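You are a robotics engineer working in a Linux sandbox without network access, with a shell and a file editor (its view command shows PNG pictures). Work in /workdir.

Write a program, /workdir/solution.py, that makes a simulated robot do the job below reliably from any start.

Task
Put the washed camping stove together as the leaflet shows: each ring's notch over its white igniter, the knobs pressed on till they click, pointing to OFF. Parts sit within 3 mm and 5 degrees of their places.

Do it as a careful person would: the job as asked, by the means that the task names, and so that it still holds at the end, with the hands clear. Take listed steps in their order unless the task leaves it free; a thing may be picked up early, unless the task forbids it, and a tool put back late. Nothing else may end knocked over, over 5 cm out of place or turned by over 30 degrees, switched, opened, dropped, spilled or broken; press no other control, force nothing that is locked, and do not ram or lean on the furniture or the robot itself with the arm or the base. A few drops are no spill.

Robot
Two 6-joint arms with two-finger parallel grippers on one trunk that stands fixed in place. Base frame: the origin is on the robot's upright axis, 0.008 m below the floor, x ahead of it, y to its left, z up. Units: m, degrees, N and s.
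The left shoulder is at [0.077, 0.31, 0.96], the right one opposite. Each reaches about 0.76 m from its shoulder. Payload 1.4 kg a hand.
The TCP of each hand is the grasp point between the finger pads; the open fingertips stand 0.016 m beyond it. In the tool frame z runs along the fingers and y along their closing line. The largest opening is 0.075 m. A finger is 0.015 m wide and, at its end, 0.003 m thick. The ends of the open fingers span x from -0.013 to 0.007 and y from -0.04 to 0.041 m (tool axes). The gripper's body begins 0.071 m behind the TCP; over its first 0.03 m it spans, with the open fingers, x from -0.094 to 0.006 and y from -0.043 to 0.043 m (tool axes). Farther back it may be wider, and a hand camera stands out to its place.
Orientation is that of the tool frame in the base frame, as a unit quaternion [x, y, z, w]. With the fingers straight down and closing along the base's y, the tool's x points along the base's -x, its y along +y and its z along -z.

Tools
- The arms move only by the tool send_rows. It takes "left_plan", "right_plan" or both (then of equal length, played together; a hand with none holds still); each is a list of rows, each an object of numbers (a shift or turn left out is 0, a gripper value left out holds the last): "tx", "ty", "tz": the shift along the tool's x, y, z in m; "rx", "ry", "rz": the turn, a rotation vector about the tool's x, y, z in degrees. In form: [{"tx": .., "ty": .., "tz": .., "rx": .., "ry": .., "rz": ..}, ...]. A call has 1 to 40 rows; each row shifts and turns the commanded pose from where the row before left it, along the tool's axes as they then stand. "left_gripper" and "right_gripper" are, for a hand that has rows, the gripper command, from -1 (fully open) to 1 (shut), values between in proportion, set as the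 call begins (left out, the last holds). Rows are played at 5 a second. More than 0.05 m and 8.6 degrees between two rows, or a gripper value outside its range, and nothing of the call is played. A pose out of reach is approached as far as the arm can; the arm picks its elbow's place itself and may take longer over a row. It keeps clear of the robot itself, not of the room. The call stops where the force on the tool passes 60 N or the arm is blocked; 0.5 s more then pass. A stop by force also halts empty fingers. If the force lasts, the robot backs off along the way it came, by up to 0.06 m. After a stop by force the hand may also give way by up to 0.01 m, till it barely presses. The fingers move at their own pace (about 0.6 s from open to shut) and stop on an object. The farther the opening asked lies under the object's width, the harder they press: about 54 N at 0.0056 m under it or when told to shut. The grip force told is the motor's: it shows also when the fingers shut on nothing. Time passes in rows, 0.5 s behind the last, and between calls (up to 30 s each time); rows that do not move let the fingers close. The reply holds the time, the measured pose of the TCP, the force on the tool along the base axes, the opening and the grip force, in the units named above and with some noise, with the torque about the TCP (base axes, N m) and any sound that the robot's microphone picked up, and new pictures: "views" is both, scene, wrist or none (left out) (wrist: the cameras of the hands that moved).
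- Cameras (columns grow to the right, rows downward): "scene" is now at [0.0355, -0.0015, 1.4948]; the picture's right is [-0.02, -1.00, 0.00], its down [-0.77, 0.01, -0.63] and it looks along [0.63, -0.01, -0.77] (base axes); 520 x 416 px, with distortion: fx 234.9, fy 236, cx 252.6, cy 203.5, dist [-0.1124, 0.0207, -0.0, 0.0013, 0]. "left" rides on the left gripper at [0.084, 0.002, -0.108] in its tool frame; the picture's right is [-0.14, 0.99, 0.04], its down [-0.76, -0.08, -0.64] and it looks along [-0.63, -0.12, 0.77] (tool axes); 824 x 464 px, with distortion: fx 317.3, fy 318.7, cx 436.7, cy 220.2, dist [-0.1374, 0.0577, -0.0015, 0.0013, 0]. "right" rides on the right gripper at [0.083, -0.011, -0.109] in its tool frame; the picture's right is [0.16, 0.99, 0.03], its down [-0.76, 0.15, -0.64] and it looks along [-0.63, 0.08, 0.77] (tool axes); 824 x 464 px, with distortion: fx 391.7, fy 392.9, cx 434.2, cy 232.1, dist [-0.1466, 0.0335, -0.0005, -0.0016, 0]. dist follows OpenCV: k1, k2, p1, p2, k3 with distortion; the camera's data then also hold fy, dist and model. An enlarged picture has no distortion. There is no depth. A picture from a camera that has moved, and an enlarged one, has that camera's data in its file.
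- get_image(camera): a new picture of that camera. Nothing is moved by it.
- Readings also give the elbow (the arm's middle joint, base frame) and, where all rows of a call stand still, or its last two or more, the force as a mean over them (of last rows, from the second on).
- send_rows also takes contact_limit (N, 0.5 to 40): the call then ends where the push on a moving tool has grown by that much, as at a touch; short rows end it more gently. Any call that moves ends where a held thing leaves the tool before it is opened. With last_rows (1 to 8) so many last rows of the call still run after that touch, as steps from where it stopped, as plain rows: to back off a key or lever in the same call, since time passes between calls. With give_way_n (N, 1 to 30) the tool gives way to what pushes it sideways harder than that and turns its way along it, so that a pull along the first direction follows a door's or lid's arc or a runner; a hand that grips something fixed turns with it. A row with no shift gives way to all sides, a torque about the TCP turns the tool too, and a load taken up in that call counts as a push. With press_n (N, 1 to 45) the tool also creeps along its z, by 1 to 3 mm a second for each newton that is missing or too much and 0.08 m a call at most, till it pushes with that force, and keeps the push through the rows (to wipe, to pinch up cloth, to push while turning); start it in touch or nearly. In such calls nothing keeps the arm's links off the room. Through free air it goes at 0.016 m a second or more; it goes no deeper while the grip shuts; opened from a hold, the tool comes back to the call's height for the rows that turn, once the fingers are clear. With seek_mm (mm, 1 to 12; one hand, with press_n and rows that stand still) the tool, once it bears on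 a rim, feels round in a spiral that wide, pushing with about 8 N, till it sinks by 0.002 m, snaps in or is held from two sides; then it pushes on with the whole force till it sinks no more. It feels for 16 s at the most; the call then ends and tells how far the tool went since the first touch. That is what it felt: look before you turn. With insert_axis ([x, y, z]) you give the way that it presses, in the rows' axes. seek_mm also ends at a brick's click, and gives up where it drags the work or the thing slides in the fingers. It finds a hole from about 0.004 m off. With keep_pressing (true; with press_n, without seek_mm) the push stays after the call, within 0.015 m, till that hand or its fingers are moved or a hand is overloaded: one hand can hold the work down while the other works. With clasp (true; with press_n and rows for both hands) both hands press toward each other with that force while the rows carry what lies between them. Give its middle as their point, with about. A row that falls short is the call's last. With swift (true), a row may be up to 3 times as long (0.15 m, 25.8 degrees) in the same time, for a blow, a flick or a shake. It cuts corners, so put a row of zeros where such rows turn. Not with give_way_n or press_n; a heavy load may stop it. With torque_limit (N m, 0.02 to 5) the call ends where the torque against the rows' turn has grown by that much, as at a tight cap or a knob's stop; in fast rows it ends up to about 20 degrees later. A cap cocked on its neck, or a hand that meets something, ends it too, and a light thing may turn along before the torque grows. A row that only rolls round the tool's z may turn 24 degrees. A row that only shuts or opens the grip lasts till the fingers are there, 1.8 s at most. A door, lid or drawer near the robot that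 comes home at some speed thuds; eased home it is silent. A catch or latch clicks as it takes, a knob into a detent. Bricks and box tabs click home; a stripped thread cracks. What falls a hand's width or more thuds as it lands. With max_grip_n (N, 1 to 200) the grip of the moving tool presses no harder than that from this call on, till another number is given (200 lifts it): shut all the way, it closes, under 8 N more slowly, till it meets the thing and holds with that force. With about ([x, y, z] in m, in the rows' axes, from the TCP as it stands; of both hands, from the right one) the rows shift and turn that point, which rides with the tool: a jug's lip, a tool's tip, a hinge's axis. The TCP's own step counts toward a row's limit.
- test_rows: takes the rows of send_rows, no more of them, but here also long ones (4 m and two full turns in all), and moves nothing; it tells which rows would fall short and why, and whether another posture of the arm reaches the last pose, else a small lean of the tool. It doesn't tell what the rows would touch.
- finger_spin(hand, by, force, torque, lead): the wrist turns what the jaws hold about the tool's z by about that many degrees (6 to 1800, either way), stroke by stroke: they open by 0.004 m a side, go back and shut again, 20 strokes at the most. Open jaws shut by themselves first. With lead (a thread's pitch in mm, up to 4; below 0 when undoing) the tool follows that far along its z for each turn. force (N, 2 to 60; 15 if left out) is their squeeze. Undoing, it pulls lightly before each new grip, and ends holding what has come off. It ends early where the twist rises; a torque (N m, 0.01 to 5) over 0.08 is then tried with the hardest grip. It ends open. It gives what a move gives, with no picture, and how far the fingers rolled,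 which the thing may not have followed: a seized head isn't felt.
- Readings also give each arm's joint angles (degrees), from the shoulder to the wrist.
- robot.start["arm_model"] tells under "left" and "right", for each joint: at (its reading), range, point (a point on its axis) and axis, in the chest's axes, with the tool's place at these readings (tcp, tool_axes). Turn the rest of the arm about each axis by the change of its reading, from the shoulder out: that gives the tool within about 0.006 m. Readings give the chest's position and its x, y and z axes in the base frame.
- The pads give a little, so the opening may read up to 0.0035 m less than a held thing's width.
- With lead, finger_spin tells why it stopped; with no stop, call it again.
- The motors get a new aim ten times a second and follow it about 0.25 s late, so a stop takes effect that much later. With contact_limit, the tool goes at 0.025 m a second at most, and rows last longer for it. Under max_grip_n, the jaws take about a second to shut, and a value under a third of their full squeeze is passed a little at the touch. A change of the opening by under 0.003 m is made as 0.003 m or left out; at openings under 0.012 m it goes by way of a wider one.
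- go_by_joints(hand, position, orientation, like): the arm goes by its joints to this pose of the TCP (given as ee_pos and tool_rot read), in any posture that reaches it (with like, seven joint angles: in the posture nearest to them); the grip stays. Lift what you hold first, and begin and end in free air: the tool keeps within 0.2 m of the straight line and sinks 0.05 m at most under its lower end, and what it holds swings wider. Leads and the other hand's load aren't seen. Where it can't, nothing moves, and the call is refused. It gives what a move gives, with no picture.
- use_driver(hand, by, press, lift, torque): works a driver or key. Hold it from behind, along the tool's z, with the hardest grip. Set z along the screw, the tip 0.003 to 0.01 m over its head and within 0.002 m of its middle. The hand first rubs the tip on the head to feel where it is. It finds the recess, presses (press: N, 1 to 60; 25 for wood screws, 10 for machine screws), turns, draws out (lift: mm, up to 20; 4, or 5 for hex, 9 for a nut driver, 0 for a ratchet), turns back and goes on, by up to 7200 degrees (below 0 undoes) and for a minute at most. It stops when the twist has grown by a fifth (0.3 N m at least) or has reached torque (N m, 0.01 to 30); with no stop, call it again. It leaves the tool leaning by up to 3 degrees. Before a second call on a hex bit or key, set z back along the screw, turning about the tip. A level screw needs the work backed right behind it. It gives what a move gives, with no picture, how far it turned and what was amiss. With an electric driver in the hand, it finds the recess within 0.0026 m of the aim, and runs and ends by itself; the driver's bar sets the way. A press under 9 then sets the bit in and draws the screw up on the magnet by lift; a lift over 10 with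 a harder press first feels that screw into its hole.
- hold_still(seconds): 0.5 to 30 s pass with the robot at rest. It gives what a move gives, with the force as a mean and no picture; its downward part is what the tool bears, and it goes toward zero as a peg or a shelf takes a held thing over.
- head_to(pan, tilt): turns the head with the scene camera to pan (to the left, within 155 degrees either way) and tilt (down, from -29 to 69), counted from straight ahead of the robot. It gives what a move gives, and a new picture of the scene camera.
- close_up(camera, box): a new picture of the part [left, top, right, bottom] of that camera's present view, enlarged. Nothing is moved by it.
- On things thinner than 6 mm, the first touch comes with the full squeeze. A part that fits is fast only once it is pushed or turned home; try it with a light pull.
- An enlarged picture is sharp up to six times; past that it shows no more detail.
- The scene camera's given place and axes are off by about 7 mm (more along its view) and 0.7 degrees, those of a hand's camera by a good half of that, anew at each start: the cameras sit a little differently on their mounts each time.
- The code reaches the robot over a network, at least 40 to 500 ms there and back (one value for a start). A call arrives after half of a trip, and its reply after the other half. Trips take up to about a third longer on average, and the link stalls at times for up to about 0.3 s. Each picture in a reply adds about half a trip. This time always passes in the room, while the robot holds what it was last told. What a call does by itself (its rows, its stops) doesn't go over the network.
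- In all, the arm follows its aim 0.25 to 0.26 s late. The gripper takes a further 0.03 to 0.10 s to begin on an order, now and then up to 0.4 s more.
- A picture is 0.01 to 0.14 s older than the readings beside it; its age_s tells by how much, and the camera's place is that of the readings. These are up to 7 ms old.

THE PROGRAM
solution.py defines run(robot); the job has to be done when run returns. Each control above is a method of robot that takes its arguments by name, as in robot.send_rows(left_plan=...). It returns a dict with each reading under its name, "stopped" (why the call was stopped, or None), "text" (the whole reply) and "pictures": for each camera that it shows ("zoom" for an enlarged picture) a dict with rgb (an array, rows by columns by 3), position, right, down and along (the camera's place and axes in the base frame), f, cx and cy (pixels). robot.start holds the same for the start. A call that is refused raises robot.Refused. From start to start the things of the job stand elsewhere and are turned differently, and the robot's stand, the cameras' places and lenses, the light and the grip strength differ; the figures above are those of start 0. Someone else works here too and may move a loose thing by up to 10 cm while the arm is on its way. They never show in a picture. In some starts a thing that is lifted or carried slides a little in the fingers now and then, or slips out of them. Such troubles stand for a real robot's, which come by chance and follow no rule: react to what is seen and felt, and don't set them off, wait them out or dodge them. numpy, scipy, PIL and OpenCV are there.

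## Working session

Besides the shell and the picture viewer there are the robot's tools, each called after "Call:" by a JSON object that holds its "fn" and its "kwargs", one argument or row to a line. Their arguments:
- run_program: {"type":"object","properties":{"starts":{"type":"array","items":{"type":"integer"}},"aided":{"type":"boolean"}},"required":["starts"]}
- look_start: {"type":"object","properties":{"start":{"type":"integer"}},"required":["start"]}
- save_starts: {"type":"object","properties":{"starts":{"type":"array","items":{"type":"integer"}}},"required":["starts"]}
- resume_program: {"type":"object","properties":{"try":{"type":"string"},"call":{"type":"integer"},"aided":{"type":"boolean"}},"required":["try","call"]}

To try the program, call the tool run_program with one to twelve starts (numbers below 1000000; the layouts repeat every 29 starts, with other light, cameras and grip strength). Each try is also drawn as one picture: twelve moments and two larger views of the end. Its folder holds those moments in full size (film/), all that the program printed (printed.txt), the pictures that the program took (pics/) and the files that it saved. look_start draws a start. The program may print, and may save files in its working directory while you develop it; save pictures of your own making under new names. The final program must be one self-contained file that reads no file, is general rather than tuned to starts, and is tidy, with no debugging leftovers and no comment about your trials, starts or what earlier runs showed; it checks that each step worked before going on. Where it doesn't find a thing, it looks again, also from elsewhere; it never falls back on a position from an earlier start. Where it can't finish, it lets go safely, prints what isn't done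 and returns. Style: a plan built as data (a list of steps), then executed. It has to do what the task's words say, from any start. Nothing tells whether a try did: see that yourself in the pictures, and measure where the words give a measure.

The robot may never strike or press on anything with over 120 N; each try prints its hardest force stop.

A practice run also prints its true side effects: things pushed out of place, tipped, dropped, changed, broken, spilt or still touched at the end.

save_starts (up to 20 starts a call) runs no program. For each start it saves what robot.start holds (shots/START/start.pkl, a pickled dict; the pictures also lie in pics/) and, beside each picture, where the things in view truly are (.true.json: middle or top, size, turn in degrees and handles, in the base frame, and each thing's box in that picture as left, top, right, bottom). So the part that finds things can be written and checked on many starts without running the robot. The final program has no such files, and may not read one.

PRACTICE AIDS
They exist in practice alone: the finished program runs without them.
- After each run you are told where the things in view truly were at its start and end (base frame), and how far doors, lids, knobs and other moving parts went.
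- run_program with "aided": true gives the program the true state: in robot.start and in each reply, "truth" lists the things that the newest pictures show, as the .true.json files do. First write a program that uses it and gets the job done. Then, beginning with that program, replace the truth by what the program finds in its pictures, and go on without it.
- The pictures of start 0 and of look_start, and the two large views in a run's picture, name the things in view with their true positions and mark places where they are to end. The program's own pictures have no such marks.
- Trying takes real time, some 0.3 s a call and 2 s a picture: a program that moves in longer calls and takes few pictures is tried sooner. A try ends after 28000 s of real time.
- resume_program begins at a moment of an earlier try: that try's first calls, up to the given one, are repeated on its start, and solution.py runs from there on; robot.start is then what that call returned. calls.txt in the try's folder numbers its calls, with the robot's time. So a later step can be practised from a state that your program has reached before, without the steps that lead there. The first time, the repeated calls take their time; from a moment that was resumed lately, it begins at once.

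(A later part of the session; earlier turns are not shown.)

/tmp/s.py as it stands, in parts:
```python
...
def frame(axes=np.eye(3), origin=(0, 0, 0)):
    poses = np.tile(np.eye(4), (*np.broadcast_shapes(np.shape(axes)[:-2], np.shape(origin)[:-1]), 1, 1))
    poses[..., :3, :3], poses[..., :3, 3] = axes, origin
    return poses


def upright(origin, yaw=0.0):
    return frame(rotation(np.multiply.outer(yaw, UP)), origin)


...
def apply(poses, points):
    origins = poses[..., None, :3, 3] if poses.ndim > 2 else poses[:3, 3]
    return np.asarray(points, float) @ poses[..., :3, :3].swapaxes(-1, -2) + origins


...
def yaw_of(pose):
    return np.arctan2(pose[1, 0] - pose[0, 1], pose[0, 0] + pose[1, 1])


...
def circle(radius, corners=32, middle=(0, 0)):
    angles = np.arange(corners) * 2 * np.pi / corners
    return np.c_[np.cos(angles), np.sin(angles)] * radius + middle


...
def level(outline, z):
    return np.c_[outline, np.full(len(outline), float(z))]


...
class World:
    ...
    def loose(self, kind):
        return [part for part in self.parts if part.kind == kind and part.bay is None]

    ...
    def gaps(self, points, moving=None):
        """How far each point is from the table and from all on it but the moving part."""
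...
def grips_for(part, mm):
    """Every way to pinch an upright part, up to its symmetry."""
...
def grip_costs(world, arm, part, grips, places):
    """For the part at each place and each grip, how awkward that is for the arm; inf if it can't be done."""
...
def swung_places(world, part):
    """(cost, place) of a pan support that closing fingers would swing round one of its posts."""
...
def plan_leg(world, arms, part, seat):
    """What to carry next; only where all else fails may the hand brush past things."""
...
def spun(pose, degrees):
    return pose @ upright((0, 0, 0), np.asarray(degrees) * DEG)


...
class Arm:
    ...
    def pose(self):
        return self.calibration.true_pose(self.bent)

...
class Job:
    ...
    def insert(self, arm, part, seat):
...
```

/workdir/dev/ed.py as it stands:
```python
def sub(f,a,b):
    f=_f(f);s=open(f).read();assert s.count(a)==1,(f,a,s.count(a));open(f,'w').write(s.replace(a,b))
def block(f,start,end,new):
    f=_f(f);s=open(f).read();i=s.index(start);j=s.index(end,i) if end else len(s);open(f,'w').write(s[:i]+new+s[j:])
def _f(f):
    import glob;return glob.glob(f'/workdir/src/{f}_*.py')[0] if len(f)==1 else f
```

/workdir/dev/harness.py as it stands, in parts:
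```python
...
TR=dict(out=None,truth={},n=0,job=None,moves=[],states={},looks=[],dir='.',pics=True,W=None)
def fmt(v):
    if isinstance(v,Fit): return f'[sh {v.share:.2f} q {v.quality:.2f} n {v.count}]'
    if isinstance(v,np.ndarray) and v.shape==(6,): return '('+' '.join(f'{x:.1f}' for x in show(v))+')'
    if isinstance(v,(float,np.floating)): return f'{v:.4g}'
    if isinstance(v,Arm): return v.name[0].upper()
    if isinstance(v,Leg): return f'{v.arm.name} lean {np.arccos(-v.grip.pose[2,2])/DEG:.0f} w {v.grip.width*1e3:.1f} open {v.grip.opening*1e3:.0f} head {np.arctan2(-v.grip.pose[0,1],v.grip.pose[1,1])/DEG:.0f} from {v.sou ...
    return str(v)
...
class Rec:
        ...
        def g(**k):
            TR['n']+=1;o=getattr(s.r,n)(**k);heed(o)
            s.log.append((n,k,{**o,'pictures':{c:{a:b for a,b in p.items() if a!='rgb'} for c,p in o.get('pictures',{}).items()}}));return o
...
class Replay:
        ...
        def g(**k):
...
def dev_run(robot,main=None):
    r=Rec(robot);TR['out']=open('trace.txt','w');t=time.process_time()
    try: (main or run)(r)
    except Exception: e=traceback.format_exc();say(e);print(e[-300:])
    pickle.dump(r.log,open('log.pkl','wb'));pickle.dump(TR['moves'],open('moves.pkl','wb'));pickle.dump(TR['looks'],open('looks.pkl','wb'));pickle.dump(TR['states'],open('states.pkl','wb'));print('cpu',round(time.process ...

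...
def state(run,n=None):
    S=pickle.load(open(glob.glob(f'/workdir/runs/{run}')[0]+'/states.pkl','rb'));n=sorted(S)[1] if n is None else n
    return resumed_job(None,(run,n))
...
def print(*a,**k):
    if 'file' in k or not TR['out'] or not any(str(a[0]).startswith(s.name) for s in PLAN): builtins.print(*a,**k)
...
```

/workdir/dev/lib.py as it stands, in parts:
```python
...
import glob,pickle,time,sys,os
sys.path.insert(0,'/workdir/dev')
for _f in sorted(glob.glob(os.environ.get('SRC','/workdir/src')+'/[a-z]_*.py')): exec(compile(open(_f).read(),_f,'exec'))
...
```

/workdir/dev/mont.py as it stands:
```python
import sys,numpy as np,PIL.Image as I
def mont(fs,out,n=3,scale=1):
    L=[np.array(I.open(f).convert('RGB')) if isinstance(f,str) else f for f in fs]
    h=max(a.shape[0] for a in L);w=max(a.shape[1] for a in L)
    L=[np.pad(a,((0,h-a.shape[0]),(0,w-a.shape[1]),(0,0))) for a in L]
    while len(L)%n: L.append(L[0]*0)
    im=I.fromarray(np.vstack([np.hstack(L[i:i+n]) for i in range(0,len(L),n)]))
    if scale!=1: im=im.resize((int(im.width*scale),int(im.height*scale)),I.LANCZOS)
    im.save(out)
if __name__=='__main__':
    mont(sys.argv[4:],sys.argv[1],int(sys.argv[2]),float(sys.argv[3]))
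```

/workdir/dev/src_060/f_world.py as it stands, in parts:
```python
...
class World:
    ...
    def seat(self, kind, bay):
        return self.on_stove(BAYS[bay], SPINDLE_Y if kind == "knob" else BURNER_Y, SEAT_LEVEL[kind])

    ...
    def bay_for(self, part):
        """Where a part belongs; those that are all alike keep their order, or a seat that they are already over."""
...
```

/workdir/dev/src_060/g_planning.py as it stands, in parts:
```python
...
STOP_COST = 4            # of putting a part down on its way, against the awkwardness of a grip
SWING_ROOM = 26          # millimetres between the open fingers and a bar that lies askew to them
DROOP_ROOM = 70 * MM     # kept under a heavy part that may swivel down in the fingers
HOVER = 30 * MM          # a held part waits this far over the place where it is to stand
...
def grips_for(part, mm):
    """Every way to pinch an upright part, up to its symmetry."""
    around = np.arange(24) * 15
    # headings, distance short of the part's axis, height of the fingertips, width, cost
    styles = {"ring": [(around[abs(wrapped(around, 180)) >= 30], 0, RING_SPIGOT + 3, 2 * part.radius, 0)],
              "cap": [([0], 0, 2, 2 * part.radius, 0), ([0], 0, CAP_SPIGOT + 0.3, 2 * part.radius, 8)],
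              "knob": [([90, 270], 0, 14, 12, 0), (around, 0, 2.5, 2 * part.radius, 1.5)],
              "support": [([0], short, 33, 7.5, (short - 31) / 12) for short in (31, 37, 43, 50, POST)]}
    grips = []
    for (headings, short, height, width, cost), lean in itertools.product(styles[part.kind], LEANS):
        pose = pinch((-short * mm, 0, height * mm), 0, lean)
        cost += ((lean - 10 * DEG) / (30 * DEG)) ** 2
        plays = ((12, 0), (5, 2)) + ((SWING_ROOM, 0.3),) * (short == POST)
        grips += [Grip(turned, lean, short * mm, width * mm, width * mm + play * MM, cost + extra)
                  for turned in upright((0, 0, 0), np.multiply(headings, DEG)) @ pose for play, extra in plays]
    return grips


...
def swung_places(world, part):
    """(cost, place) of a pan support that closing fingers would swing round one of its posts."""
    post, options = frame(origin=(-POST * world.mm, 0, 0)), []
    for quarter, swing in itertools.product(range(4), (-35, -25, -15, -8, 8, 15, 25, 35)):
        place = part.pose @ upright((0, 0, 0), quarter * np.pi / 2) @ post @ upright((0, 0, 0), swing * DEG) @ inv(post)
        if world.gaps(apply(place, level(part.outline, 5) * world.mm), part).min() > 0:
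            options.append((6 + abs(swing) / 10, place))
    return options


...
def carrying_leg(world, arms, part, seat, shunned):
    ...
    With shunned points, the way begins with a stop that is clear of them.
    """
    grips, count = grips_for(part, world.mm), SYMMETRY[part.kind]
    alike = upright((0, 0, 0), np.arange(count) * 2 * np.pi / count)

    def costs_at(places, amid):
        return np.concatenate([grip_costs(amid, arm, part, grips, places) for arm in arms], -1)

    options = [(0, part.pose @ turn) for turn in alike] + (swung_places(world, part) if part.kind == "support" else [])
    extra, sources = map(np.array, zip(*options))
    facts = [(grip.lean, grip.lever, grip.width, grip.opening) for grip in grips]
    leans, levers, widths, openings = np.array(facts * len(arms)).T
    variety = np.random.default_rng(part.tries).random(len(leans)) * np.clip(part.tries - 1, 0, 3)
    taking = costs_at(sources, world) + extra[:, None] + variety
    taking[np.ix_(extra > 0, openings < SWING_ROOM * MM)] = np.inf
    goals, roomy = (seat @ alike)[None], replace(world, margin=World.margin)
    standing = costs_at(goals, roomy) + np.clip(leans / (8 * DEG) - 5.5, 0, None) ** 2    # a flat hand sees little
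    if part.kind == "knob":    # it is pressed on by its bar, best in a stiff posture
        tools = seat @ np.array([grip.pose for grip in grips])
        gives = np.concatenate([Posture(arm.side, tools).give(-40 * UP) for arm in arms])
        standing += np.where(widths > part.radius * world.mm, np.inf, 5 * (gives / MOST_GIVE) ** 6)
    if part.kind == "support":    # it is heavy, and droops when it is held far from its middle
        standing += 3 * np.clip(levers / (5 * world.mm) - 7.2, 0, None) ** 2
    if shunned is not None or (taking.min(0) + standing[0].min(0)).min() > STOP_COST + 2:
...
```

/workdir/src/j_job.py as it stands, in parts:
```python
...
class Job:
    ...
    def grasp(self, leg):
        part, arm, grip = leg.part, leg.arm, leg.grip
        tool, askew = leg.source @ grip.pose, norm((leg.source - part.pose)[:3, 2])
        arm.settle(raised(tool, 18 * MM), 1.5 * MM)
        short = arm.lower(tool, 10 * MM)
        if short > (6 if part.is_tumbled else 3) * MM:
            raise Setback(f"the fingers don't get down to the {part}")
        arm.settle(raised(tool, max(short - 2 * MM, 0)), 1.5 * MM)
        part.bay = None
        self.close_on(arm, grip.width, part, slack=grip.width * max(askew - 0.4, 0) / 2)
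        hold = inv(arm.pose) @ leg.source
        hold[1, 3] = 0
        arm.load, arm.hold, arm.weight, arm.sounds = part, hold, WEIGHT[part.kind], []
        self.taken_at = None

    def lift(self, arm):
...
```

```bash
cd /workdir && cat dev/lib.py | head -30; cat > dev/k16.py <<'EOF'
import sys; sys.path.insert(0,'/workdir/dev')
import lib
from lib import *
globals().update({k:v for k,v in vars(lib).items() if not k.startswith('__')})
for run,n in [('062_start206',603),('058_start119',597),('058_start148',656),('061_start119',233),('058_start126',440),('058_start133',579),('058_start174',681),('062_start220',565)]:
    j=state(run,n);w=j.world
    part=max(w.loose('support'),key=lambda p:p.tries)
    arm=j.arms[0] if part.pose[1,3]>0.2 else j.arms[1]
    print(run,part.pose[:3,3].round(3),round(yaw_of(part.pose)/DEG))
    G=grips_for(part,w.mm)
    for short in (31,37,43,50,59):
        gs=[replace(g,opening=0.04) for g in G if abs(g.lever-short*w.mm)<1e-6 and abs(g.opening-g.width-12*MM)<1e-6]
        post=frame(origin=(-short*w.mm,0,0));out=[]
        for sw in (0,8,15,20,25,30,35,42):
            P=np.array([part.pose@upright((0,0,0),q*np.pi/2)@post@upright((0,0,0),s*sw*DEG)@inv(post) for q in range(4) for s in (1,-1)])
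            ok=np.array([w.gaps(apply(p,level(part.outline,5)*w.mm),part).min()>0 for p in P])
            c=grip_costs(w,arm,part,gs,P)
            out.append(f"{sw}:{c[ok].min() if ok.any() else np.inf:.1f}/{c.min():.1f}")
        print('   ',short,' '.join(out))
EOF
python dev/k16.py
```

```text
import os;os.environ.setdefault("OPENBLAS_NUM_THREADS","1")
import glob,pickle,time,sys,os
sys.path.insert(0,'/workdir/dev')
for _f in sorted(glob.glob(os.environ.get('SRC','/workdir/src')+'/[a-z]_*.py')): exec(compile(open(_f).read(),_f,'exec'))
from mont import mont
np.set_printoptions(precision=2,suppress=True,linewidth=170)
def show(d): return np.r_[d[:3]*1000,d[3:]/DEG].round(2)
def overlay(view,items,k=1,screens=(),im=None):
    if im is None: im=cv2.resize(view.rgb,None,fx=k,fy=k,interpolation=cv2.INTER_CUBIC).copy()
    for shape,pose,*col in items:
        p,r=visible_edges(shape,pose,view.eye,[s for s in screens if s[0] is not shape])
        a=view.project(apply(pose,p-r*.3));b=view.project(apply(pose,p+r*.3))
        for u,v in zip(a,b):
            if abs(np.r_[u,v]).max()<3000: cv2.line(im,tuple(((u+.5)*k*16-8).astype(int)),tuple(((v+.5)*k*16-8).astype(int)),col[0] if col else (0,255,0),1,cv2.LINE_AA,4)
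    return im
def true_stove(things):
    t=[t for t in things if 'stove'==t['name'].split()[-1]]
    if not t: return None,None
    t=t[0];s=max(t['size'][:2])/.48;z=t['centre'][2]-t['size'][2]/2
    return upright([*t['centre'][:2],z],t['yaw']*DEG)@frame(origin=np.array([0,-.011,.0582])*s),s
import json,PIL.Image
def load_pic(f):
    p=json.load(open(f[:-4]+'.json'));p={k:(np.array(v) if isinstance(v,list) else v) for k,v in p.items()};p['rgb']=np.array(PIL.Image.open(f).convert('RGB'));return p
def true_parts(things):
    return [Part(t['name'].split()[-1],t['name'].split()[0] if 'burner' in t['name'] else '',upright([*t['centre'][:2],t['foot_top_z'][0]],t['yaw']*DEG)) for t in things if t['name'].split()[-1] in KINDS]
exec(compile(open('/workdir/dev/harness.py').read(),'/workdir/dev/harness.py','exec'))
062_start206 [ 0.73 -0.11  0.74] -25
    31 0:inf/inf 8:inf/inf 15:inf/inf 20:inf/4.0 25:inf/3.1 30:inf/2.5 35:inf/2.4 42:2.5/2.3
    37 0:inf/inf 8:inf/inf 15:inf/inf 20:inf/4.0 25:inf/3.4 30:inf/3.0 35:inf/2.8 42:2.9/2.7
    43 0:inf/inf 8:inf/6.5 15:inf/inf 20:inf/4.2 25:inf/3.7 30:inf/3.6 35:inf/3.2 42:3.3/3.1
    50 0:inf/inf 8:inf/5.8 15:inf/5.5 20:inf/4.5 25:inf/4.2 30:inf/4.1 35:3.9/3.9 42:3.7/3.7
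    59 0:inf/inf 8:inf/6.3 15:inf/5.5 20:inf/5.1 25:inf/4.9 30:inf/4.6 35:4.5/4.5 42:4.4/4.4
058_start119 [ 0.74 -0.11  0.74] -26
    31 0:inf/inf 8:inf/inf 15:inf/inf 20:inf/inf 25:inf/3.2 30:inf/2.6 35:inf/2.5 42:2.6/2.4
    37 0:inf/inf 8:inf/inf 15:inf/inf 20:inf/4.2 25:inf/3.5 30:inf/3.1 35:inf/2.9 42:3.0/2.8
    43 0:inf/inf 8:inf/6.6 15:inf/inf 20:inf/4.3 25:inf/3.8 30:inf/3.6 35:inf/3.2 42:3.3/3.2
    50 0:inf/inf 8:inf/5.9 15:inf/5.6 20:inf/4.6 25:inf/4.3 30:inf/4.1 35:3.9/3.9 42:3.8/3.7
    59 0:inf/inf 8:inf/6.4 15:inf/5.6 20:inf/5.1 25:inf/4.9 30:inf/4.7 35:4.5/4.5 42:4.4/4.4
058_start148 [ 0.73 -0.11  0.75] -26
    31 0:inf/inf 8:inf/inf 15:inf/inf 20:inf/3.9 25:inf/3.1 30:inf/2.7 35:inf/2.5 42:2.5/2.5
    37 0:inf/inf 8:inf/inf 15:inf/inf 20:inf/3.9 25:inf/3.4 30:inf/3.1 35:inf/2.9 42:3.0/2.8
    43 0:inf/inf 8:inf/6.5 15:inf/inf 20:inf/4.1 25:inf/3.7 30:inf/3.6 35:inf/3.4 42:3.3/3.2
    50 0:inf/inf 8:inf/5.7 15:inf/5.3 20:inf/4.5 25:inf/4.2 30:inf/4.1 35:3.9/3.9 42:3.7/3.7
    59 0:inf/inf 8:inf/6.2 15:inf/5.5 20:inf/5.0 25:inf/4.8 30:inf/4.6 35:4.5/4.5 42:4.4/4.4
061_start119 [ 0.74 -0.11  0.74] -26
    31 0:inf/inf 8:inf/inf 15:inf/inf 20:inf/inf 25:inf/3.2 30:inf/2.6 35:inf/2.5 42:2.6/2.4
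    37 0:inf/inf 8:inf/inf 15:inf/inf 20:inf/4.2 25:inf/3.5 30:inf/3.1 35:inf/2.9 42:3.0/2.8
    43 0:inf/inf 8:inf/6.6 15:inf/inf 20:inf/4.3 25:inf/3.8 30:inf/3.6 35:inf/3.2 42:3.3/3.2
    50 0:inf/inf 8:inf/5.9 15:inf/5.6 20:inf/4.6 25:inf/4.3 30:inf/4.1 35:3.9/3.9 42:3.8/3.7
    59 0:inf/inf 8:inf/6.4 15:inf/5.6 20:inf/5.1 25:inf/4.9 30:inf/4.7 35:4.5/4.5 42:4.4/4.4
058_start126 [ 0.74 -0.05  0.74] -27
    31 0:inf/inf 8:inf/inf 15:inf/inf 20:inf/inf 25:4.6/4.6 30:4.2/4.2 35:4.0/4.0 42:3.5/3.5
    37 0:inf/inf 8:inf/inf 15:inf/inf 20:5.8/5.8 25:4.8/4.8 30:4.5/4.5 35:4.2/4.2 42:3.9/3.9
    43 0:inf/inf 8:inf/inf 15:inf/inf 20:5.8/5.8 25:5.1/5.1 30:4.8/4.8 35:4.5/4.5 42:4.3/4.3
    50 0:inf/inf 8:inf/inf 15:inf/inf 20:6.0/6.0 25:5.6/5.6 30:5.1/5.1 35:4.9/4.9 42:4.7/4.7
    59 0:inf/inf 8:inf/inf 15:7.3/7.3 20:6.5/6.5 25:5.9/5.9 30:5.5/5.5 35:5.2/5.2 42:5.1/5.1
058_start133 [ 0.77 -0.17  0.74] -31
    31 0:inf/inf 8:inf/inf 15:inf/inf 20:3.9/3.9 25:3.3/3.3 30:3.2/3.2 35:3.1/3.1 42:3.2/3.1
    37 0:inf/inf 8:inf/inf 15:inf/inf 20:4.5/4.5 25:3.7/3.7 30:3.6/3.6 35:3.5/3.5 42:3.6/3.4
    43 0:inf/inf 8:inf/inf 15:inf/inf 20:5.6/5.6 25:4.1/4.1 30:4.0/4.0 35:3.8/3.8 42:4.0/3.7
    50 0:inf/inf 8:inf/inf 15:inf/inf 20:5.6/5.6 25:4.6/4.6 30:4.3/4.3 35:4.6/4.2 42:4.4/4.2
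    59 0:inf/inf 8:inf/inf 15:inf/inf 20:5.9/5.9 25:5.4/5.4 30:4.9/4.9 35:5.1/4.9 42:5.0/4.8
058_start174 [0.75 0.45 0.75] -41
    31 0:inf/inf 8:inf/inf 15:3.3/3.3 20:3.0/3.0 25:2.8/2.8 30:2.7/2.7 35:2.6/2.6 42:2.6/2.6
    37 0:inf/inf 8:inf/inf 15:4.4/4.4 20:3.3/3.3 25:3.1/3.1 30:3.1/3.1 35:3.0/3.0 42:3.0/3.0
    43 0:inf/inf 8:inf/inf 15:7.4/7.4 20:3.8/3.8 25:3.5/3.5 30:3.5/3.5 35:3.5/3.5 42:3.5/3.5
    50 0:inf/inf 8:inf/inf 15:6.7/6.7 20:5.1/5.1 25:4.1/4.1 30:3.9/3.9 35:3.8/3.8 42:3.8/3.8
    59 0:inf/inf 8:inf/inf 15:7.0/7.0 20:6.3/6.3 25:4.8/4.8 30:4.5/4.5 35:4.4/4.4 42:4.4/4.4
062_start220 [ 0.77 -0.15  0.75] -30
    31 0:inf/inf 8:inf/inf 15:inf/inf 20:4.1/4.1 25:3.6/3.6 30:3.3/3.3 35:3.2/3.2 42:3.3/3.2
    37 0:inf/inf 8:inf/inf 15:inf/inf 20:4.8/4.8 25:3.9/3.9 30:3.7/3.7 35:3.6/3.6 42:3.7/3.6
    43 0:inf/inf 8:inf/inf 15:6.5/6.5 20:5.3/5.3 25:4.2/4.2 30:4.1/4.1 35:4.0/4.0 42:4.1/3.9
    50 0:inf/inf 8:inf/inf 15:6.5/6.5 20:5.7/5.7 25:4.8/4.8 30:4.6/4.6 35:4.7/4.4 42:4.6/4.3
    59 0:inf/inf 8:inf/inf 15:6.8/6.8 20:6.2/6.2 25:5.7/5.7 30:5.1/5.1 35:5.3/5.0 42:5.1/4.9
```

```bash
cd /workdir && grep -n "def gaps" -A22 src/f_world.py; grep -n "margin" src/f_world.py; cd dev && python - <<'EOF'
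from ed import *
sub('g','''SWING_ROOM = 26          # millimetres between the open fingers and a bar that lies askew to them
''','''SWING_ROOM = 28          # millimetres between the open fingers and a bar that lies askew to them
SWING_GRIPS = {51: 26, POST: 33}    # on such a bar: the distance from the support's middle, and the fingertips' height
''')
sub('g','''              "support": [([0], short, 33, 7.5, (short - 31) / 12) for short in (31, 37, 43, 50, POST)]}
''','''              "support": [([0], short, SWING_GRIPS.get(short, 33), 7.5, (short - 31) / 12)
                          for short in (31, 37, 43, 50, *SWING_GRIPS)]}
''')
sub('g','''((SWING_ROOM, 0.3),) * (short == POST)''','''((SWING_ROOM, 0.3),) * (short in SWING_GRIPS)''')
sub('g','''    """(cost, place) of a pan support that closing fingers would swing round one of its posts."""
    post, options = frame(origin=(-POST * world.mm, 0, 0)), []
    for quarter, swing in itertools.product(range(4), (-35, -25, -15, -8, 8, 15, 25, 35)):
        place = part.pose @ upright((0, 0, 0), quarter * np.pi / 2) @ post @ upright((0, 0, 0), swing * DEG) @ inv(post)
        if world.gaps(apply(place, level(part.outline, 5) * world.mm), part).min() > 0:
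            options.append((6 + abs(swing) / 10, place))
    return options
''','''    """(cost, lever, place) of a pan support that fingers closing near one of its posts would swing round."""
    def room(place):
        return world.gaps(apply(place, level(part.outline, 5) * world.mm), part).min()

    options = []
    for short, quarter, swing in itertools.product(SWING_GRIPS, range(4), (-35, -27, -20, -14, -8, 8, 14, 20, 27, 35)):
        pivot = frame(origin=(-short * world.mm, 0, 0))
        place = spun(spun(part.pose, 90 * quarter) @ pivot, swing) @ inv(pivot)
        if room(place) > min(room(part.pose) - 2 * MM, 0):
            options.append((6 + (swing / 20) ** 2 * (1 + (short == POST)), short * world.mm, place))
    return options
''')
sub('g','''    options = [(0, part.pose @ turn) for turn in alike] + (swung_places(world, part) if part.kind == "support" else [])
    extra, sources = map(np.array, zip(*options))
''','''    options = [(0, 0, part.pose @ turn) for turn in alike] + (swung_places(world, part) if part.kind == "support" else [])
    extra, pivots, sources = map(np.array, zip(*options))
''')
sub('g','''    taking[np.ix_(extra > 0, openings < SWING_ROOM * MM)] = np.inf
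''','''    taking[(pivots[:, None] > 0) & ((pivots[:, None] != levers) | (openings < SWING_ROOM * MM))] = np.inf
''')
EOF
cd /workdir; grep -n "def spun" -A4 src/*.py
sed -i 's/head {np.arctan2(-v.grip.pose\[0,1\]/lev {v.grip.lever*1e3:.0f} sw {wrapped(yaw_of(v.source@inv(v.part.pose)),np.pi\/2)\/DEG if v.part.kind=="support" else 0:.0f} head {np.arctan2(-v.grip.pose[0,1]/' dev/harness.py
cat > dev/k17.py <<'EOF'
import sys; sys.path.insert(0,'/workdir/dev')
import lib
globals().update({k:v for k,v in vars(lib).items() if not k.startswith('__')})
TR['out']=open('/dev/null','w')
for run,n in [('062_start206',603),('062_start206',627),('062_start206',647),('062_start206',714),('058_start119',597),('058_start148',656),('061_start119',233),('058_start126',440),('058_start133',579),('058_start174',681),('062_start220',565)]:
    j=state(run,n);w=j.world
    part=max(w.loose('support'),key=lambda p:p.tries)
    t=time.time();leg=plan_leg(w,j.arms,part,w.seat('support',w.bay_for(part)))
    builtins.print(run,n,leg and (str(leg.part),fmt(leg)),round(time.time()-t,1), w.gaps(apply(part.pose, level(part.outline, 5) * w.mm), part).min().round(4))
EOF
python dev/k17.py
```

```text
156:    def gaps(self, points, moving=None):
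157-        """How far each point is from the table and from all on it but the moving part."""
158-        gaps = points[..., 2] - self.floor(points)
159-        flat = points[..., :2] @ [1, 1j]
160-        for top, (length, width), radius in self.obstacles(moving):
161-            local = (flat - top[:2, 3] @ [1, 1j]) * np.exp(-1j * yaw_of(top))
162-            x, y = abs(local.real) - length * self.mm, abs(local.imag) - width * self.mm
163-            aside = np.where((x > 0) & (y > 0), np.sqrt(x * x + y * y), np.maximum(x, y)) - radius * self.mm
164-            gaps = np.minimum(gaps, np.maximum(aside - self.margin, points[..., 2] - top[2, 3]))
165-        return gaps
166-
167-    def is_free(self, place):
168-        return self.gaps(place[:3, 3] + UP * 4 * MM) > 2 * MM
56:    margin: float = 3 * MM       # kept beside things
88:        in_well = np.maximum(abs(wrapped(x, BAYS[2])), abs(y - BURNER_Y)) < WELL_HALF - self.margin / MM
89:        on_top = np.maximum(abs(x) - STOVE_HALF[0], abs(y) - STOVE_HALF[1]) < self.margin / MM
164:            gaps = np.minimum(gaps, np.maximum(aside - self.margin, points[..., 2] - top[2, 3]))
src/h_survey.py:18:def spun(pose, degrees):
src/h_survey.py-19-    return pose @ upright((0, 0, 0), np.asarray(degrees) * DEG)
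src/h_survey.py-20-
src/h_survey.py-21-
src/h_survey.py-22-class Look:
062_start206 603 ('support', 'right lean 65 w 7.9 open 36 lev 62 sw -8 head -0 from [ 0.74 -0.11] to [ 0.71 -0.15] last False') 0.5 -0.0566
062_start206 627 ('support', 'right lean 55 w 7.9 open 36 lev 54 sw -27 head -0 from [ 0.77 -0.12] to [0.68 0.05] last True') 0.4 -0.0563
062_start206 647 ('support', 'right lean 55 w 7.9 open 36 lev 54 sw -35 head -0 from [ 0.78 -0.12] to [0.69 0.05] last True') 0.4 -0.0525
062_start206 714 ('support', 'right lean 60 w 7.9 open 36 lev 54 sw -35 head -0 from [ 0.79 -0.11] to [ 0.66 -0.17] last False') 0.5 -0.0534
058_start119 597 ('support', 'right lean 55 w 7.9 open 36 lev 54 sw -20 head -0 from [ 0.75 -0.12] to [0.69 0.04] last True') 0.5 -0.0561
058_start148 656 ('support', 'right lean 65 w 7.9 open 36 lev 62 sw -8 head -0 from [ 0.74 -0.11] to [ 0.71 -0.15] last False') 0.5 -0.0561
061_start119 233 ('support', 'right lean 55 w 7.9 open 36 lev 54 sw -20 head -0 from [ 0.75 -0.12] to [0.69 0.04] last True') 0.4 -0.0561
058_start126 440 ('support', 'right lean 60 w 7.2 open 35 lev 49 sw 27 head -0 from [ 0.75 -0.03] to [ 0.71 -0.07] last False') 0.7 0.005
058_start133 579 ('support', 'right lean 55 w 7.0 open 35 lev 48 sw 27 head -0 from [ 0.77 -0.15] to [ 0.66 -0.19] last False') 1.1 0.0037
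058_start174 681 ('support', 'left lean 50 w 7.2 open 35 lev 49 sw -27 head -0 from [0.77 0.43] to [0.71 0.45] last False') 1.2 0.0044
062_start220 565 ('support', 'right lean 55 w 7.0 open 35 lev 48 sw 27 head -0 from [ 0.78 -0.13] to [ 0.71 -0.17] last False') 1.0 0.0042
```

```bash
cd /workdir/dev && python - <<'EOF'
from ed import *
sub('g','''    def room(place):
        return world.gaps(apply(place, level(part.outline, 5) * world.mm), part).min()

    options = []
''','''    options, grazed = [], replace(world, margin=world.margin - 5 * MM)
''')
sub('g','''        if room(place) > min(room(part.pose) - 2 * MM, 0):
''','''        if grazed.gaps(apply(place, level(part.outline, 5) * world.mm), part).min() > 0:
''')
EOF
cd /workdir; python dev/k17.py; grep -n "spun" src/*.py | wc -l
cat > solution.py <<'EOF'
import sys; sys.path.insert(0,'/workdir/dev')
import lib
def main(r):
    lib.PLAN[:]=[s for s in lib.PLAN if 'knobs' not in s.name]
    lib.run(r)
def run(robot): lib.dev_run(robot,main)
EOF
cp solution.py dev/stub_nok.py; echo "062_start206 603" > dev/resume.txt
```

```text
062_start206 603 ('support', 'right lean 65 w 7.9 open 36 lev 62 sw -27 head -0 from [ 0.76 -0.13] to [ 0.71 -0.15] last False') 0.3 -0.0566
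062_start206 627 ('support', 'right lean 55 w 7.9 open 36 lev 54 sw -35 head -0 from [ 0.77 -0.12] to [0.68 0.05] last True') 0.3 -0.0563
062_start206 647 ('support', 'right lean 55 w 7.9 open 36 lev 54 sw -35 head -0 from [ 0.78 -0.12] to [0.69 0.05] last True') 0.3 -0.0525
062_start206 714 ('support', 'right lean 60 w 7.9 open 36 lev 54 sw -35 head -0 from [ 0.79 -0.11] to [ 0.66 -0.17] last False') 0.4 -0.0534
058_start119 597 ('support', 'right lean 50 w 7.9 open 36 lev 54 sw -35 head -0 from [ 0.76 -0.14] to [0.69 0.04] last True') 0.3 -0.0561
058_start148 656 ('support', 'right lean 60 w 7.9 open 36 lev 62 sw -35 head -0 from [ 0.76 -0.13] to [ 0.71 -0.15] last False') 0.3 -0.0561
061_start119 233 ('support', 'right lean 50 w 7.9 open 36 lev 54 sw -35 head -0 from [ 0.76 -0.14] to [0.69 0.04] last True') 0.3 -0.0561
058_start126 440 ('support', 'right lean 60 w 7.2 open 35 lev 49 sw 27 head -0 from [ 0.75 -0.03] to [ 0.71 -0.07] last False') 0.6 0.005
058_start133 579 ('support', 'right lean 55 w 7.0 open 35 lev 48 sw 27 head -0 from [ 0.77 -0.15] to [ 0.66 -0.19] last False') 1.0 0.0037
058_start174 681 ('support', 'left lean 50 w 7.2 open 35 lev 49 sw -27 head -0 from [0.77 0.43] to [0.71 0.45] last False') 1.1 0.0044
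062_start220 565 ('support', 'right lean 55 w 7.0 open 35 lev 48 sw 27 head -0 from [ 0.78 -0.13] to [ 0.71 -0.17] last False') 0.9 0.0042
7
```

```bash
cd /workdir && sed -n 80,95p src/f_world.py; cat > dev/k18.py <<'EOF'
import sys; sys.path.insert(0,'/workdir/dev')
import lib
globals().update({k:v for k,v in vars(lib).items() if not k.startswith('__')})
for run,n in [('062_start206',603),('062_start206',627),('062_start206',647),('058_start119',597),('058_start148',656)]:
    j=state(run,n);w=j.world
    part=max(w.loose('support'),key=lambda p:p.tries)
    out=[]
    for sw in (0,-8,-14,-20,-27,-35):
        pivot = frame(origin=(-51 * w.mm, 0, 0))
        place = spun(spun(part.pose, 90) @ pivot, sw) @ inv(pivot)
        f=lambda o:(apply(inv(w.stove)@place,level(o,5)*w.mm)[:,0].min()-240*w.mm)/MM
        out.append(f"{sw}: {f(part.outline):.1f}/{f(circle(64,4)):.1f}")
    print(run,n,out)
print(part.outline)
EOF
python dev/k18.py
```

```text
        for part in self.parts:
            if part.bay is not None:
                part.pose = pose @ inv(self.stove) @ part.pose
        self.stove = pose

    def floor(self, points):
        """The height of the table, the stove's top or a burner's well under each point."""
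        x, y, _ = np.moveaxis(apply(inv(self.stove), points) / self.mm, -1, 0)
        in_well = np.maximum(abs(wrapped(x, BAYS[2])), abs(y - BURNER_Y)) < WELL_HALF - self.margin / MM
        on_top = np.maximum(abs(x) - STOVE_HALF[0], abs(y) - STOVE_HALF[1]) < self.margin / MM
        return self.table + on_top * (STOVE_HEIGHT - in_well * WELL_DEPTH) * self.mm

    def empty_bays(self, kind):
        return [bay for bay in range(len(BAYS)) if not self.fitted(kind, bay)]

    def loose(self, kind):
062_start206 603 ['0: -22.8/14.2', '-8: -20.4/24.2', '-14: -16.8/30.6', '-20: -11.7/30.2', '-27: -4.0/31.1', '-35: 7.0/33.6']
062_start206 627 ['0: -29.3/5.9', '-8: -27.5/15.5', '-14: -24.3/23.9', '-20: -19.7/23.9', '-27: -12.5/24.4', '-35: -2.0/26.5']
062_start206 647 ['0: -33.1/1.7', '-8: -31.4/11.2', '-14: -28.3/19.6', '-20: -23.8/20.1', '-27: -16.7/20.6', '-35: -6.3/22.6']
058_start119 597 ['0: -22.8/14.2', '-8: -20.3/24.2', '-14: -16.7/30.5', '-20: -11.6/30.2', '-27: -3.9/31.0', '-35: 7.0/33.5']
058_start148 656 ['0: -24.9/11.8', '-8: -22.6/21.8', '-14: -19.0/28.4', '-20: -14.0/28.1', '-27: -6.4/28.9', '-35: 4.5/31.3']
[[ 64.5    0.  ]
 [ 64.5   12.83]
 [ 64.5   26.72]
 [ 64.5   43.1 ]
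 [ 64.5   64.5 ]
 [ 43.1   64.5 ]
 [ 26.72  64.5 ]
 [ 12.83  64.5 ]
 [  0.    64.5 ]
 [-12.83  64.5 ]
 [-26.72  64.5 ]
 [-43.1   64.5 ]
 [-64.5   64.5 ]
 [-64.5   43.1 ]
 [-64.5   26.72]
 [-64.5   12.83]
 [-64.5    0.  ]
 [-64.5  -12.83]
 [-64.5  -26.72]
 [-64.5  -43.1 ]
 [-64.5  -64.5 ]
 [-43.1  -64.5 ]
 [-26.72 -64.5 ]
 [-12.83 -64.5 ]
 [ -0.   -64.5 ]
 [ 12.83 -64.5 ]
 [ 26.72 -64.5 ]
 [ 43.1  -64.5 ]
 [ 64.5  -64.5 ]
 [ 64.5  -43.1 ]
 [ 64.5  -26.72]
 [ 64.5  -12.83]]
```

```bash
cd /workdir/dev && python - <<'EOF'
from ed import *
sub('g','''    options, grazed = [], replace(world, margin=world.margin - 5 * MM)
''','''    def overlap(place):
        return np.sum(world.gaps(apply(place, level(part.outline, 5) * world.mm), part) < 0)

    options = []
''')
sub('g','''        if grazed.gaps(apply(place, level(part.outline, 5) * world.mm), part).min() > 0:
''','''        if overlap(place) <= overlap(part.pose):
''')
sub('j','''        arm.load, arm.hold, arm.weight, arm.sounds = part, hold, WEIGHT[part.kind], []
        self.taken_at = None
''','''        arm.load, arm.hold, arm.weight, arm.sounds = part, hold, WEIGHT[part.kind], []
        part.pose, self.taken_at = leg.source, None
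''')
EOF
cd /workdir; python dev/k17.py
```

```text
062_start206 603 ('support', 'right lean 65 w 7.9 open 36 lev 62 sw -8 head -0 from [ 0.74 -0.11] to [ 0.71 -0.15] last False') 0.5 -0.0566
062_start206 627 ('support', 'right lean 55 w 7.9 open 36 lev 54 sw -27 head -0 from [ 0.77 -0.12] to [0.68 0.05] last True') 0.4 -0.0563
062_start206 647 ('support', 'right lean 55 w 7.9 open 36 lev 54 sw -35 head -0 from [ 0.78 -0.12] to [0.69 0.05] last True') 0.4 -0.0525
062_start206 714 ('support', 'right lean 60 w 7.9 open 36 lev 54 sw -35 head -0 from [ 0.79 -0.11] to [ 0.66 -0.17] last False') 0.5 -0.0534
058_start119 597 ('support', 'right lean 55 w 7.9 open 36 lev 54 sw -20 head -0 from [ 0.75 -0.12] to [0.69 0.04] last True') 0.4 -0.0561
058_start148 656 ('support', 'right lean 65 w 7.9 open 36 lev 62 sw -8 head -0 from [ 0.74 -0.11] to [ 0.71 -0.15] last False') 0.5 -0.0561
061_start119 233 ('support', 'right lean 55 w 7.9 open 36 lev 54 sw -20 head -0 from [ 0.75 -0.12] to [0.69 0.04] last True') 0.4 -0.0561
058_start126 440 ('support', 'right lean 60 w 7.2 open 35 lev 49 sw 27 head -0 from [ 0.75 -0.03] to [ 0.71 -0.07] last False') 0.7 0.005
058_start133 579 ('support', 'right lean 55 w 7.0 open 35 lev 48 sw 27 head -0 from [ 0.77 -0.15] to [ 0.66 -0.19] last False') 1.1 0.0037
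058_start174 681 ('support', 'left lean 50 w 7.2 open 35 lev 49 sw -27 head -0 from [0.77 0.43] to [0.71 0.45] last False') 1.2 0.0044
062_start220 565 ('support', 'right lean 55 w 7.0 open 35 lev 48 sw 27 head -0 from [ 0.78 -0.13] to [ 0.71 -0.17] last False') 1.0 0.0042
```

Call:
{"fn": "resume_program", "kwargs": {
  "try": "062_start206",
  "call": 603,
  "aided": true
}}

```text
start 206: the program ran to its end; ended at 996 s after 93 calls; force stops 0; side effects: none; picture: runs/063_start206/film.png
truly, at the start (base frame, m): medium burner ring middle [0.496, 0.155, 0.744], turned -15.0 degrees; medium burner cap middle [0.449, 0.216, 0.737], turned 50.0 degrees; pan support middle [0.458, 0.541, 0.755], turned -141.0 degrees; small burner ring middle [0.67, -0.283, 0.744], turned 129.0 degrees; small burner cap middle [0.514, 0.049, 0.737], turned -139.0 degrees; pan support middle [0.658, 0.594, 0.755], turned -80.0 degrees; large burner ring middle [0.535, -0.145, 0.744], turned -57.0 degrees; large burner cap middle [0.494, -0.033, 0.737], turned -71.0 degrees; pan support middle [0.738, -0.108, 0.755], turned 65.0 degrees; stove knob middle [0.442, 0.322, 0.744], turned -29.0 degrees; stove knob middle [0.628, -0.219, 0.744], turned 53.0 degrees; stove knob middle [0.46, 0.062, 0.744], turned 136.0 degrees
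truly, at the end (base frame, m): medium burner ring middle [0.649, 0.372, 0.801], turned -82.0 degrees; medium burner cap middle [0.648, 0.372, 0.814], turned 13.0 degrees; pan support middle [0.67, 0.209, 0.81], turned -173.0 degrees; small burner ring middle [0.671, 0.21, 0.801], turned -83.0 degrees; small burner cap middle [0.671, 0.21, 0.814], turned -128.0 degrees; pan support middle [0.65, 0.372, 0.81], turned -83.0 degrees; large burner ring middle [0.691, 0.048, 0.801], turned -84.0 degrees; large burner cap middle [0.69, 0.049, 0.814], turned -77.0 degrees; pan support middle [0.691, 0.048, 0.81], turned 7.0 degrees; stove knob middle [0.442, 0.322, 0.744], turned -29.0 degrees; stove knob middle [0.628, -0.219, 0.744], turned 53.0 degrees; stove knob middle [0.458, 0.063, 0.744], turned 136.0 degrees
The stove is put together.
cpu 8
```

```bash
cd /workdir && grep -E "leg|width|SETB|hold|rose|seated|foot" runs/063_start206/trace.txt | sed 's/truth-est.*//' | cut -c1-150; grep -c drag runs/063_start206/trace.txt; echo "062_start206 627" > dev/resume.txt
```

```text
0 leg support 2 right lean 65 w 7.9 open 36 lev 62 sw -8 head -0 from [ 0.74 -0.11] to [ 0.71 -0.15] last False
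15 width 0.0082 0.007922
28 hold support [sh 0.69 q 0.63 n 98] moved (1.3 1.7 3.0 1.1 -0.1 0.4) 
28 rose 0.02823
41 leg support 2 right lean 65 w 7.9 open 20 lev 33 sw 0 head -0 from [ 0.71 -0.16] to [0.68 0.05] last True
55 width 0.0082 0.007922
59 hold support [sh 0.72 q 0.65 n 88] moved (3.7 8.4 3.3 0.4 -0.3 0.2) 
59 rose 0.02849
61 hold support [sh 0.76 q 0.71 n 93] moved (-0.0 0.0 -0.0 0.0 0.0 -0.1) 
69 hold support [sh 0.71 q 0.67 n 82] moved (-0.1 -0.1 -0.1 -0.1 0.0 0.0) 
76 hold support [sh 0.70 q 0.65 n 71] moved (-0.1 -0.1 0.1 -0.1 0.2 0.0) 
76 foot 0.001077 (1.6 -1.0 0.5 -0.1 -0.3 -0.3)
82 seated support (0.5 0.8 0.7 0.1 -0.3 -0.3) True
8
```

Call:
{"fn": "resume_program", "kwargs": {
  "try": "062_start206",
  "call": 627,
  "aided": true
}}

```text
start 206: the program ran to its end; ended at 1197 s after 190 calls; force stops 0; side effects: none; picture: runs/064_start206/film.png
truly, at the start (base frame, m): medium burner ring middle [0.496, 0.155, 0.744], turned -15.0 degrees; medium burner cap middle [0.449, 0.216, 0.737], turned 50.0 degrees; pan support middle [0.458, 0.541, 0.755], turned -141.0 degrees; small burner ring middle [0.67, -0.283, 0.744], turned 129.0 degrees; small burner cap middle [0.514, 0.049, 0.737], turned -139.0 degrees; pan support middle [0.658, 0.594, 0.755], turned -80.0 degrees; large burner ring middle [0.535, -0.145, 0.744], turned -57.0 degrees; large burner cap middle [0.494, -0.033, 0.737], turned -71.0 degrees; pan support middle [0.738, -0.108, 0.755], turned 65.0 degrees; stove knob middle [0.442, 0.322, 0.744], turned -29.0 degrees; stove knob middle [0.628, -0.219, 0.744], turned 53.0 degrees; stove knob middle [0.46, 0.062, 0.744], turned 136.0 degrees
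truly, at the end (base frame, m): medium burner ring middle [0.649, 0.379, 0.801], turned -81.0 degrees; medium burner cap middle [0.648, 0.378, 0.814], turned 14.0 degrees; pan support middle [0.673, 0.216, 0.81], turned -172.0 degrees; small burner ring middle [0.673, 0.217, 0.801], turned -82.0 degrees; small burner cap middle [0.673, 0.218, 0.814], turned -127.0 degrees; pan support middle [0.65, 0.378, 0.81], turned -82.0 degrees; large burner ring middle [0.697, 0.056, 0.801], turned -82.0 degrees; large burner cap middle [0.697, 0.057, 0.814], turned -76.0 degrees; pan support middle [0.697, 0.055, 0.81], turned 8.0 degrees; stove knob middle [0.442, 0.322, 0.744], turned -29.0 degrees; stove knob middle [0.628, -0.219, 0.744], turned 53.0 degrees; stove knob middle [0.458, 0.063, 0.744], turned 136.0 degrees
The stove is put together.
cpu 17
```

```bash
cd /workdir && grep -E "leg|width|SETB|rose|seated|foot" runs/064_start206/trace.txt | sed 's/truth-est.*//' | cut -c1-150;  echo "058_start119 597" > dev/resume.txt
```

```text
0 leg support 2 right lean 55 w 7.9 open 36 lev 54 sw -27 head -0 from [ 0.77 -0.12] to [0.68 0.05] last True
21 width 0.0105 0.007922
21 SETBACK the fingers have not closed squarely on the support
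33 leg support 2 right lean 50 w 7.9 open 36 lev 54 sw -27 head -0 from [ 0.77 -0.12] to [0.69 0.05] last True
55 width 0.0101 0.007922
55 SETBACK the fingers have not closed squarely on the support
77 width 0.0059 0.01034
113 leg support 2 right lean 55 w 7.9 open 20 lev 39 sw 0 head -0 from [ 0.75 -0.11] to [0.69 0.05] last True
132 width 0.0082 0.007922
145 rose 0.0283
174 foot 0.003017 (0.3 -0.6 1.4 0.7 0.7 -0.3)
180 seated support (0.2 -0.7 0.8 0.2 -0.1 0.1) True
```

Call:
{"fn": "resume_program", "kwargs": {
  "try": "058_start119",
  "call": 597,
  "aided": true
}}

```text
start 119: the program ran to its end; ended at 813 s after 55 calls; force stops 0; side effects: none; picture: runs/065_start119/film.png
truly, at the start (base frame, m): medium burner ring middle [0.496, 0.154, 0.744], turned -15.0 degrees; medium burner cap middle [0.449, 0.216, 0.737], turned 50.0 degrees; pan support middle [0.459, 0.54, 0.755], turned -141.0 degrees; small burner ring middle [0.67, -0.283, 0.744], turned 129.0 degrees; small burner cap middle [0.514, 0.049, 0.737], turned -139.0 degrees; pan support middle [0.659, 0.593, 0.755], turned -80.0 degrees; large burner ring middle [0.535, -0.146, 0.744], turned -57.0 degrees; large burner cap middle [0.494, -0.033, 0.737], turned -71.0 degrees; pan support middle [0.738, -0.108, 0.755], turned 65.0 degrees; stove knob middle [0.442, 0.322, 0.744], turned -29.0 degrees; stove knob middle [0.628, -0.219, 0.744], turned 53.0 degrees; stove knob middle [0.46, 0.062, 0.744], turned 136.0 degrees
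truly, at the end (base frame, m): medium burner ring middle [0.649, 0.372, 0.801], turned -83.0 degrees; medium burner cap middle [0.649, 0.372, 0.814], turned 12.0 degrees; pan support middle [0.671, 0.211, 0.81], turned -172.0 degrees; small burner ring middle [0.671, 0.211, 0.801], turned -80.0 degrees; small burner cap middle [0.67, 0.211, 0.814], turned -122.0 degrees; pan support middle [0.649, 0.371, 0.81], turned -82.0 degrees; large burner ring middle [0.692, 0.049, 0.801], turned -82.0 degrees; large burner cap middle [0.692, 0.049, 0.814], turned -80.0 degrees; pan support middle [0.692, 0.047, 0.81], turned 7.0 degrees; stove knob middle [0.442, 0.322, 0.744], turned -29.0 degrees; stove knob middle [0.628, -0.219, 0.744], turned 53.0 degrees; stove knob middle [0.456, 0.063, 0.744], turned 134.0 degrees
The stove is put together.
cpu 5
```

```bash
cd /workdir && grep -E "leg|width|SETB|rose|seated|foot" runs/065_start119/trace.txt | sed 's/truth-est.*//' | cut -c1-150;  echo "058_start126 440" > dev/resume.txt
```

```text
0 leg support 2 right lean 55 w 7.9 open 36 lev 54 sw -20 head -0 from [ 0.75 -0.12] to [0.69 0.04] last True
9 width 0.0083 0.007906
22 rose 0.03261
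39 foot 0.0007048 (-0.4 -0.6 0.4 -0.1 -0.1 -0.1)
45 seated support (0.1 0.0 0.2 0.1 -0.2 -0.1) True
```

Call:
{"fn": "resume_program", "kwargs": {
  "try": "058_start126",
  "call": 440,
  "aided": true
}}

```text
start 126: the program ran to its end; ended at 632 s after 113 calls; force stops 0; side effects: none; picture: runs/066_start126/film.png
truly, at the start (base frame, m): medium burner ring middle [0.495, -0.082, 0.748], turned -131.0 degrees; medium burner cap middle [0.339, 0.215, 0.741], turned -85.0 degrees; pan support middle [0.33, 0.616, 0.758], turned 146.0 degrees; small burner ring middle [0.409, 0.051, 0.748], turned 2.0 degrees; small burner cap middle [0.423, -0.027, 0.741], turned -6.0 degrees; pan support middle [0.544, 0.631, 0.758], turned -87.0 degrees; large burner ring middle [0.283, 0.465, 0.748], turned 89.0 degrees; large burner cap middle [0.331, 0.38, 0.741], turned 9.0 degrees; pan support middle [0.742, -0.056, 0.758], turned 62.0 degrees; stove knob middle [0.619, -0.191, 0.748], turned 58.0 degrees; stove knob middle [0.338, 0.278, 0.748], turned -137.0 degrees; stove knob middle [0.629, 0.008, 0.748], turned 45.0 degrees; camping stove middle [0.554, 0.297, 0.772], turned -79.0 degrees
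truly, at the end (base frame, m): medium burner ring middle [0.546, 0.449, 0.8], turned -79.0 degrees; medium burner cap middle [0.545, 0.449, 0.812], turned -133.0 degrees; pan support middle [0.547, 0.448, 0.808], turned 101.0 degrees; small burner ring middle [0.576, 0.302, 0.8], turned -79.0 degrees; small burner cap middle [0.575, 0.302, 0.812], turned 21.0 degrees; pan support middle [0.576, 0.302, 0.808], turned -79.0 degrees; large burner ring middle [0.606, 0.154, 0.8], turned -78.0 degrees; large burner cap middle [0.607, 0.154, 0.812], turned 51.0 degrees; pan support middle [0.606, 0.154, 0.808], turned -169.0 degrees; stove knob middle [0.619, -0.191, 0.748], turned 58.0 degrees; stove knob middle [0.338, 0.278, 0.748], turned -137.0 degrees; stove knob middle [0.629, 0.008, 0.748], turned 45.0 degrees
The stove is put together.
cpu 11
```

```bash
cd /workdir; grep -E "leg|width|SETB|rose|seated|foot" runs/066_start126/trace.txt | sed 's/truth-est.*//' | cut -c1-150;  echo "058_start174 681" > dev/resume.txt
```

```text
0 leg support 0 left lean 15 w 7.2 open 19 lev 30 sw 0 head -0 from [0.38 0.61] to [0.54 0.45] last True
8 width 0.0072 0.007242
12 rose 0.03237
24 foot 0.0004145 (0.6 0.0 0.2 0.0 0.1 -0.2)
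29 seated support (0.8 -0.2 0.2 0.0 0.2 -0.2) True
37 leg support 2 right lean 60 w 7.2 open 35 lev 49 sw 27 head -0 from [ 0.75 -0.03] to [ 0.71 -0.07] last False
49 width 0.0076 0.007242
53 rose 0.036
67 leg support 2 left lean 60 w 7.2 open 19 lev 30 sw 0 head -0 from [ 0.7  -0.07] to [0.61 0.16] last True
80 width 0.0072 0.007242
84 rose 0.03624
98 foot 0.001576 (0.9 0.1 1.1 0.1 0.3 -0.3)
104 seated support (1.2 -0.5 -0.1 0.0 0.1 -0.2) True
```

Call:
{"fn": "resume_program", "kwargs": {
  "try": "058_start174",
  "call": 681,
  "aided": true
}}

```text
start 174: the program ran to its end; ended at 963 s after 98 calls; force stops 0; side effects: none; picture: runs/067_start174/film.png
truly, at the start (base frame, m): medium burner ring middle [0.492, 0.27, 0.76], turned -93.0 degrees; medium burner cap middle [0.449, 0.019, 0.753], turned -111.0 degrees; pan support middle [0.608, 0.555, 0.769], turned -28.0 degrees; small burner ring middle [0.549, -0.299, 0.76], turned -165.0 degrees; small burner cap middle [0.405, -0.358, 0.753], turned 18.0 degrees; pan support middle [0.744, 0.464, 0.769], turned 139.0 degrees; large burner ring middle [0.487, -0.423, 0.76], turned 15.0 degrees; large burner cap middle [0.452, 0.11, 0.753], turned -72.0 degrees; pan support middle [0.696, -0.331, 0.769], turned 121.0 degrees; stove knob middle [0.492, 0.177, 0.76], turned 113.0 degrees; stove knob middle [0.391, -0.196, 0.76], turned -54.0 degrees; stove knob middle [0.42, -0.095, 0.76], turned -20.0 degrees; camping stove middle [0.653, 0.065, 0.784], turned -98.0 degrees
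truly, at the end (base frame, m): medium burner ring middle [0.696, 0.21, 0.812], turned -98.0 degrees; medium burner cap middle [0.696, 0.21, 0.823], turned -120.0 degrees; pan support middle [0.697, 0.211, 0.82], turned -98.0 degrees; small burner ring middle [0.676, 0.062, 0.812], turned -98.0 degrees; small burner cap middle [0.676, 0.062, 0.823], turned -65.0 degrees; pan support middle [0.676, 0.062, 0.82], turned 82.0 degrees; large burner ring middle [0.654, -0.087, 0.812], turned -98.0 degrees; large burner cap middle [0.654, -0.087, 0.823], turned -82.0 degrees; pan support middle [0.655, -0.087, 0.82], turned 82.0 degrees; stove knob middle [0.492, 0.177, 0.76], turned 113.0 degrees; stove knob middle [0.391, -0.196, 0.76], turned -54.0 degrees; stove knob middle [0.42, -0.095, 0.76], turned -20.0 degrees
The stove is put together.
cpu 7
```

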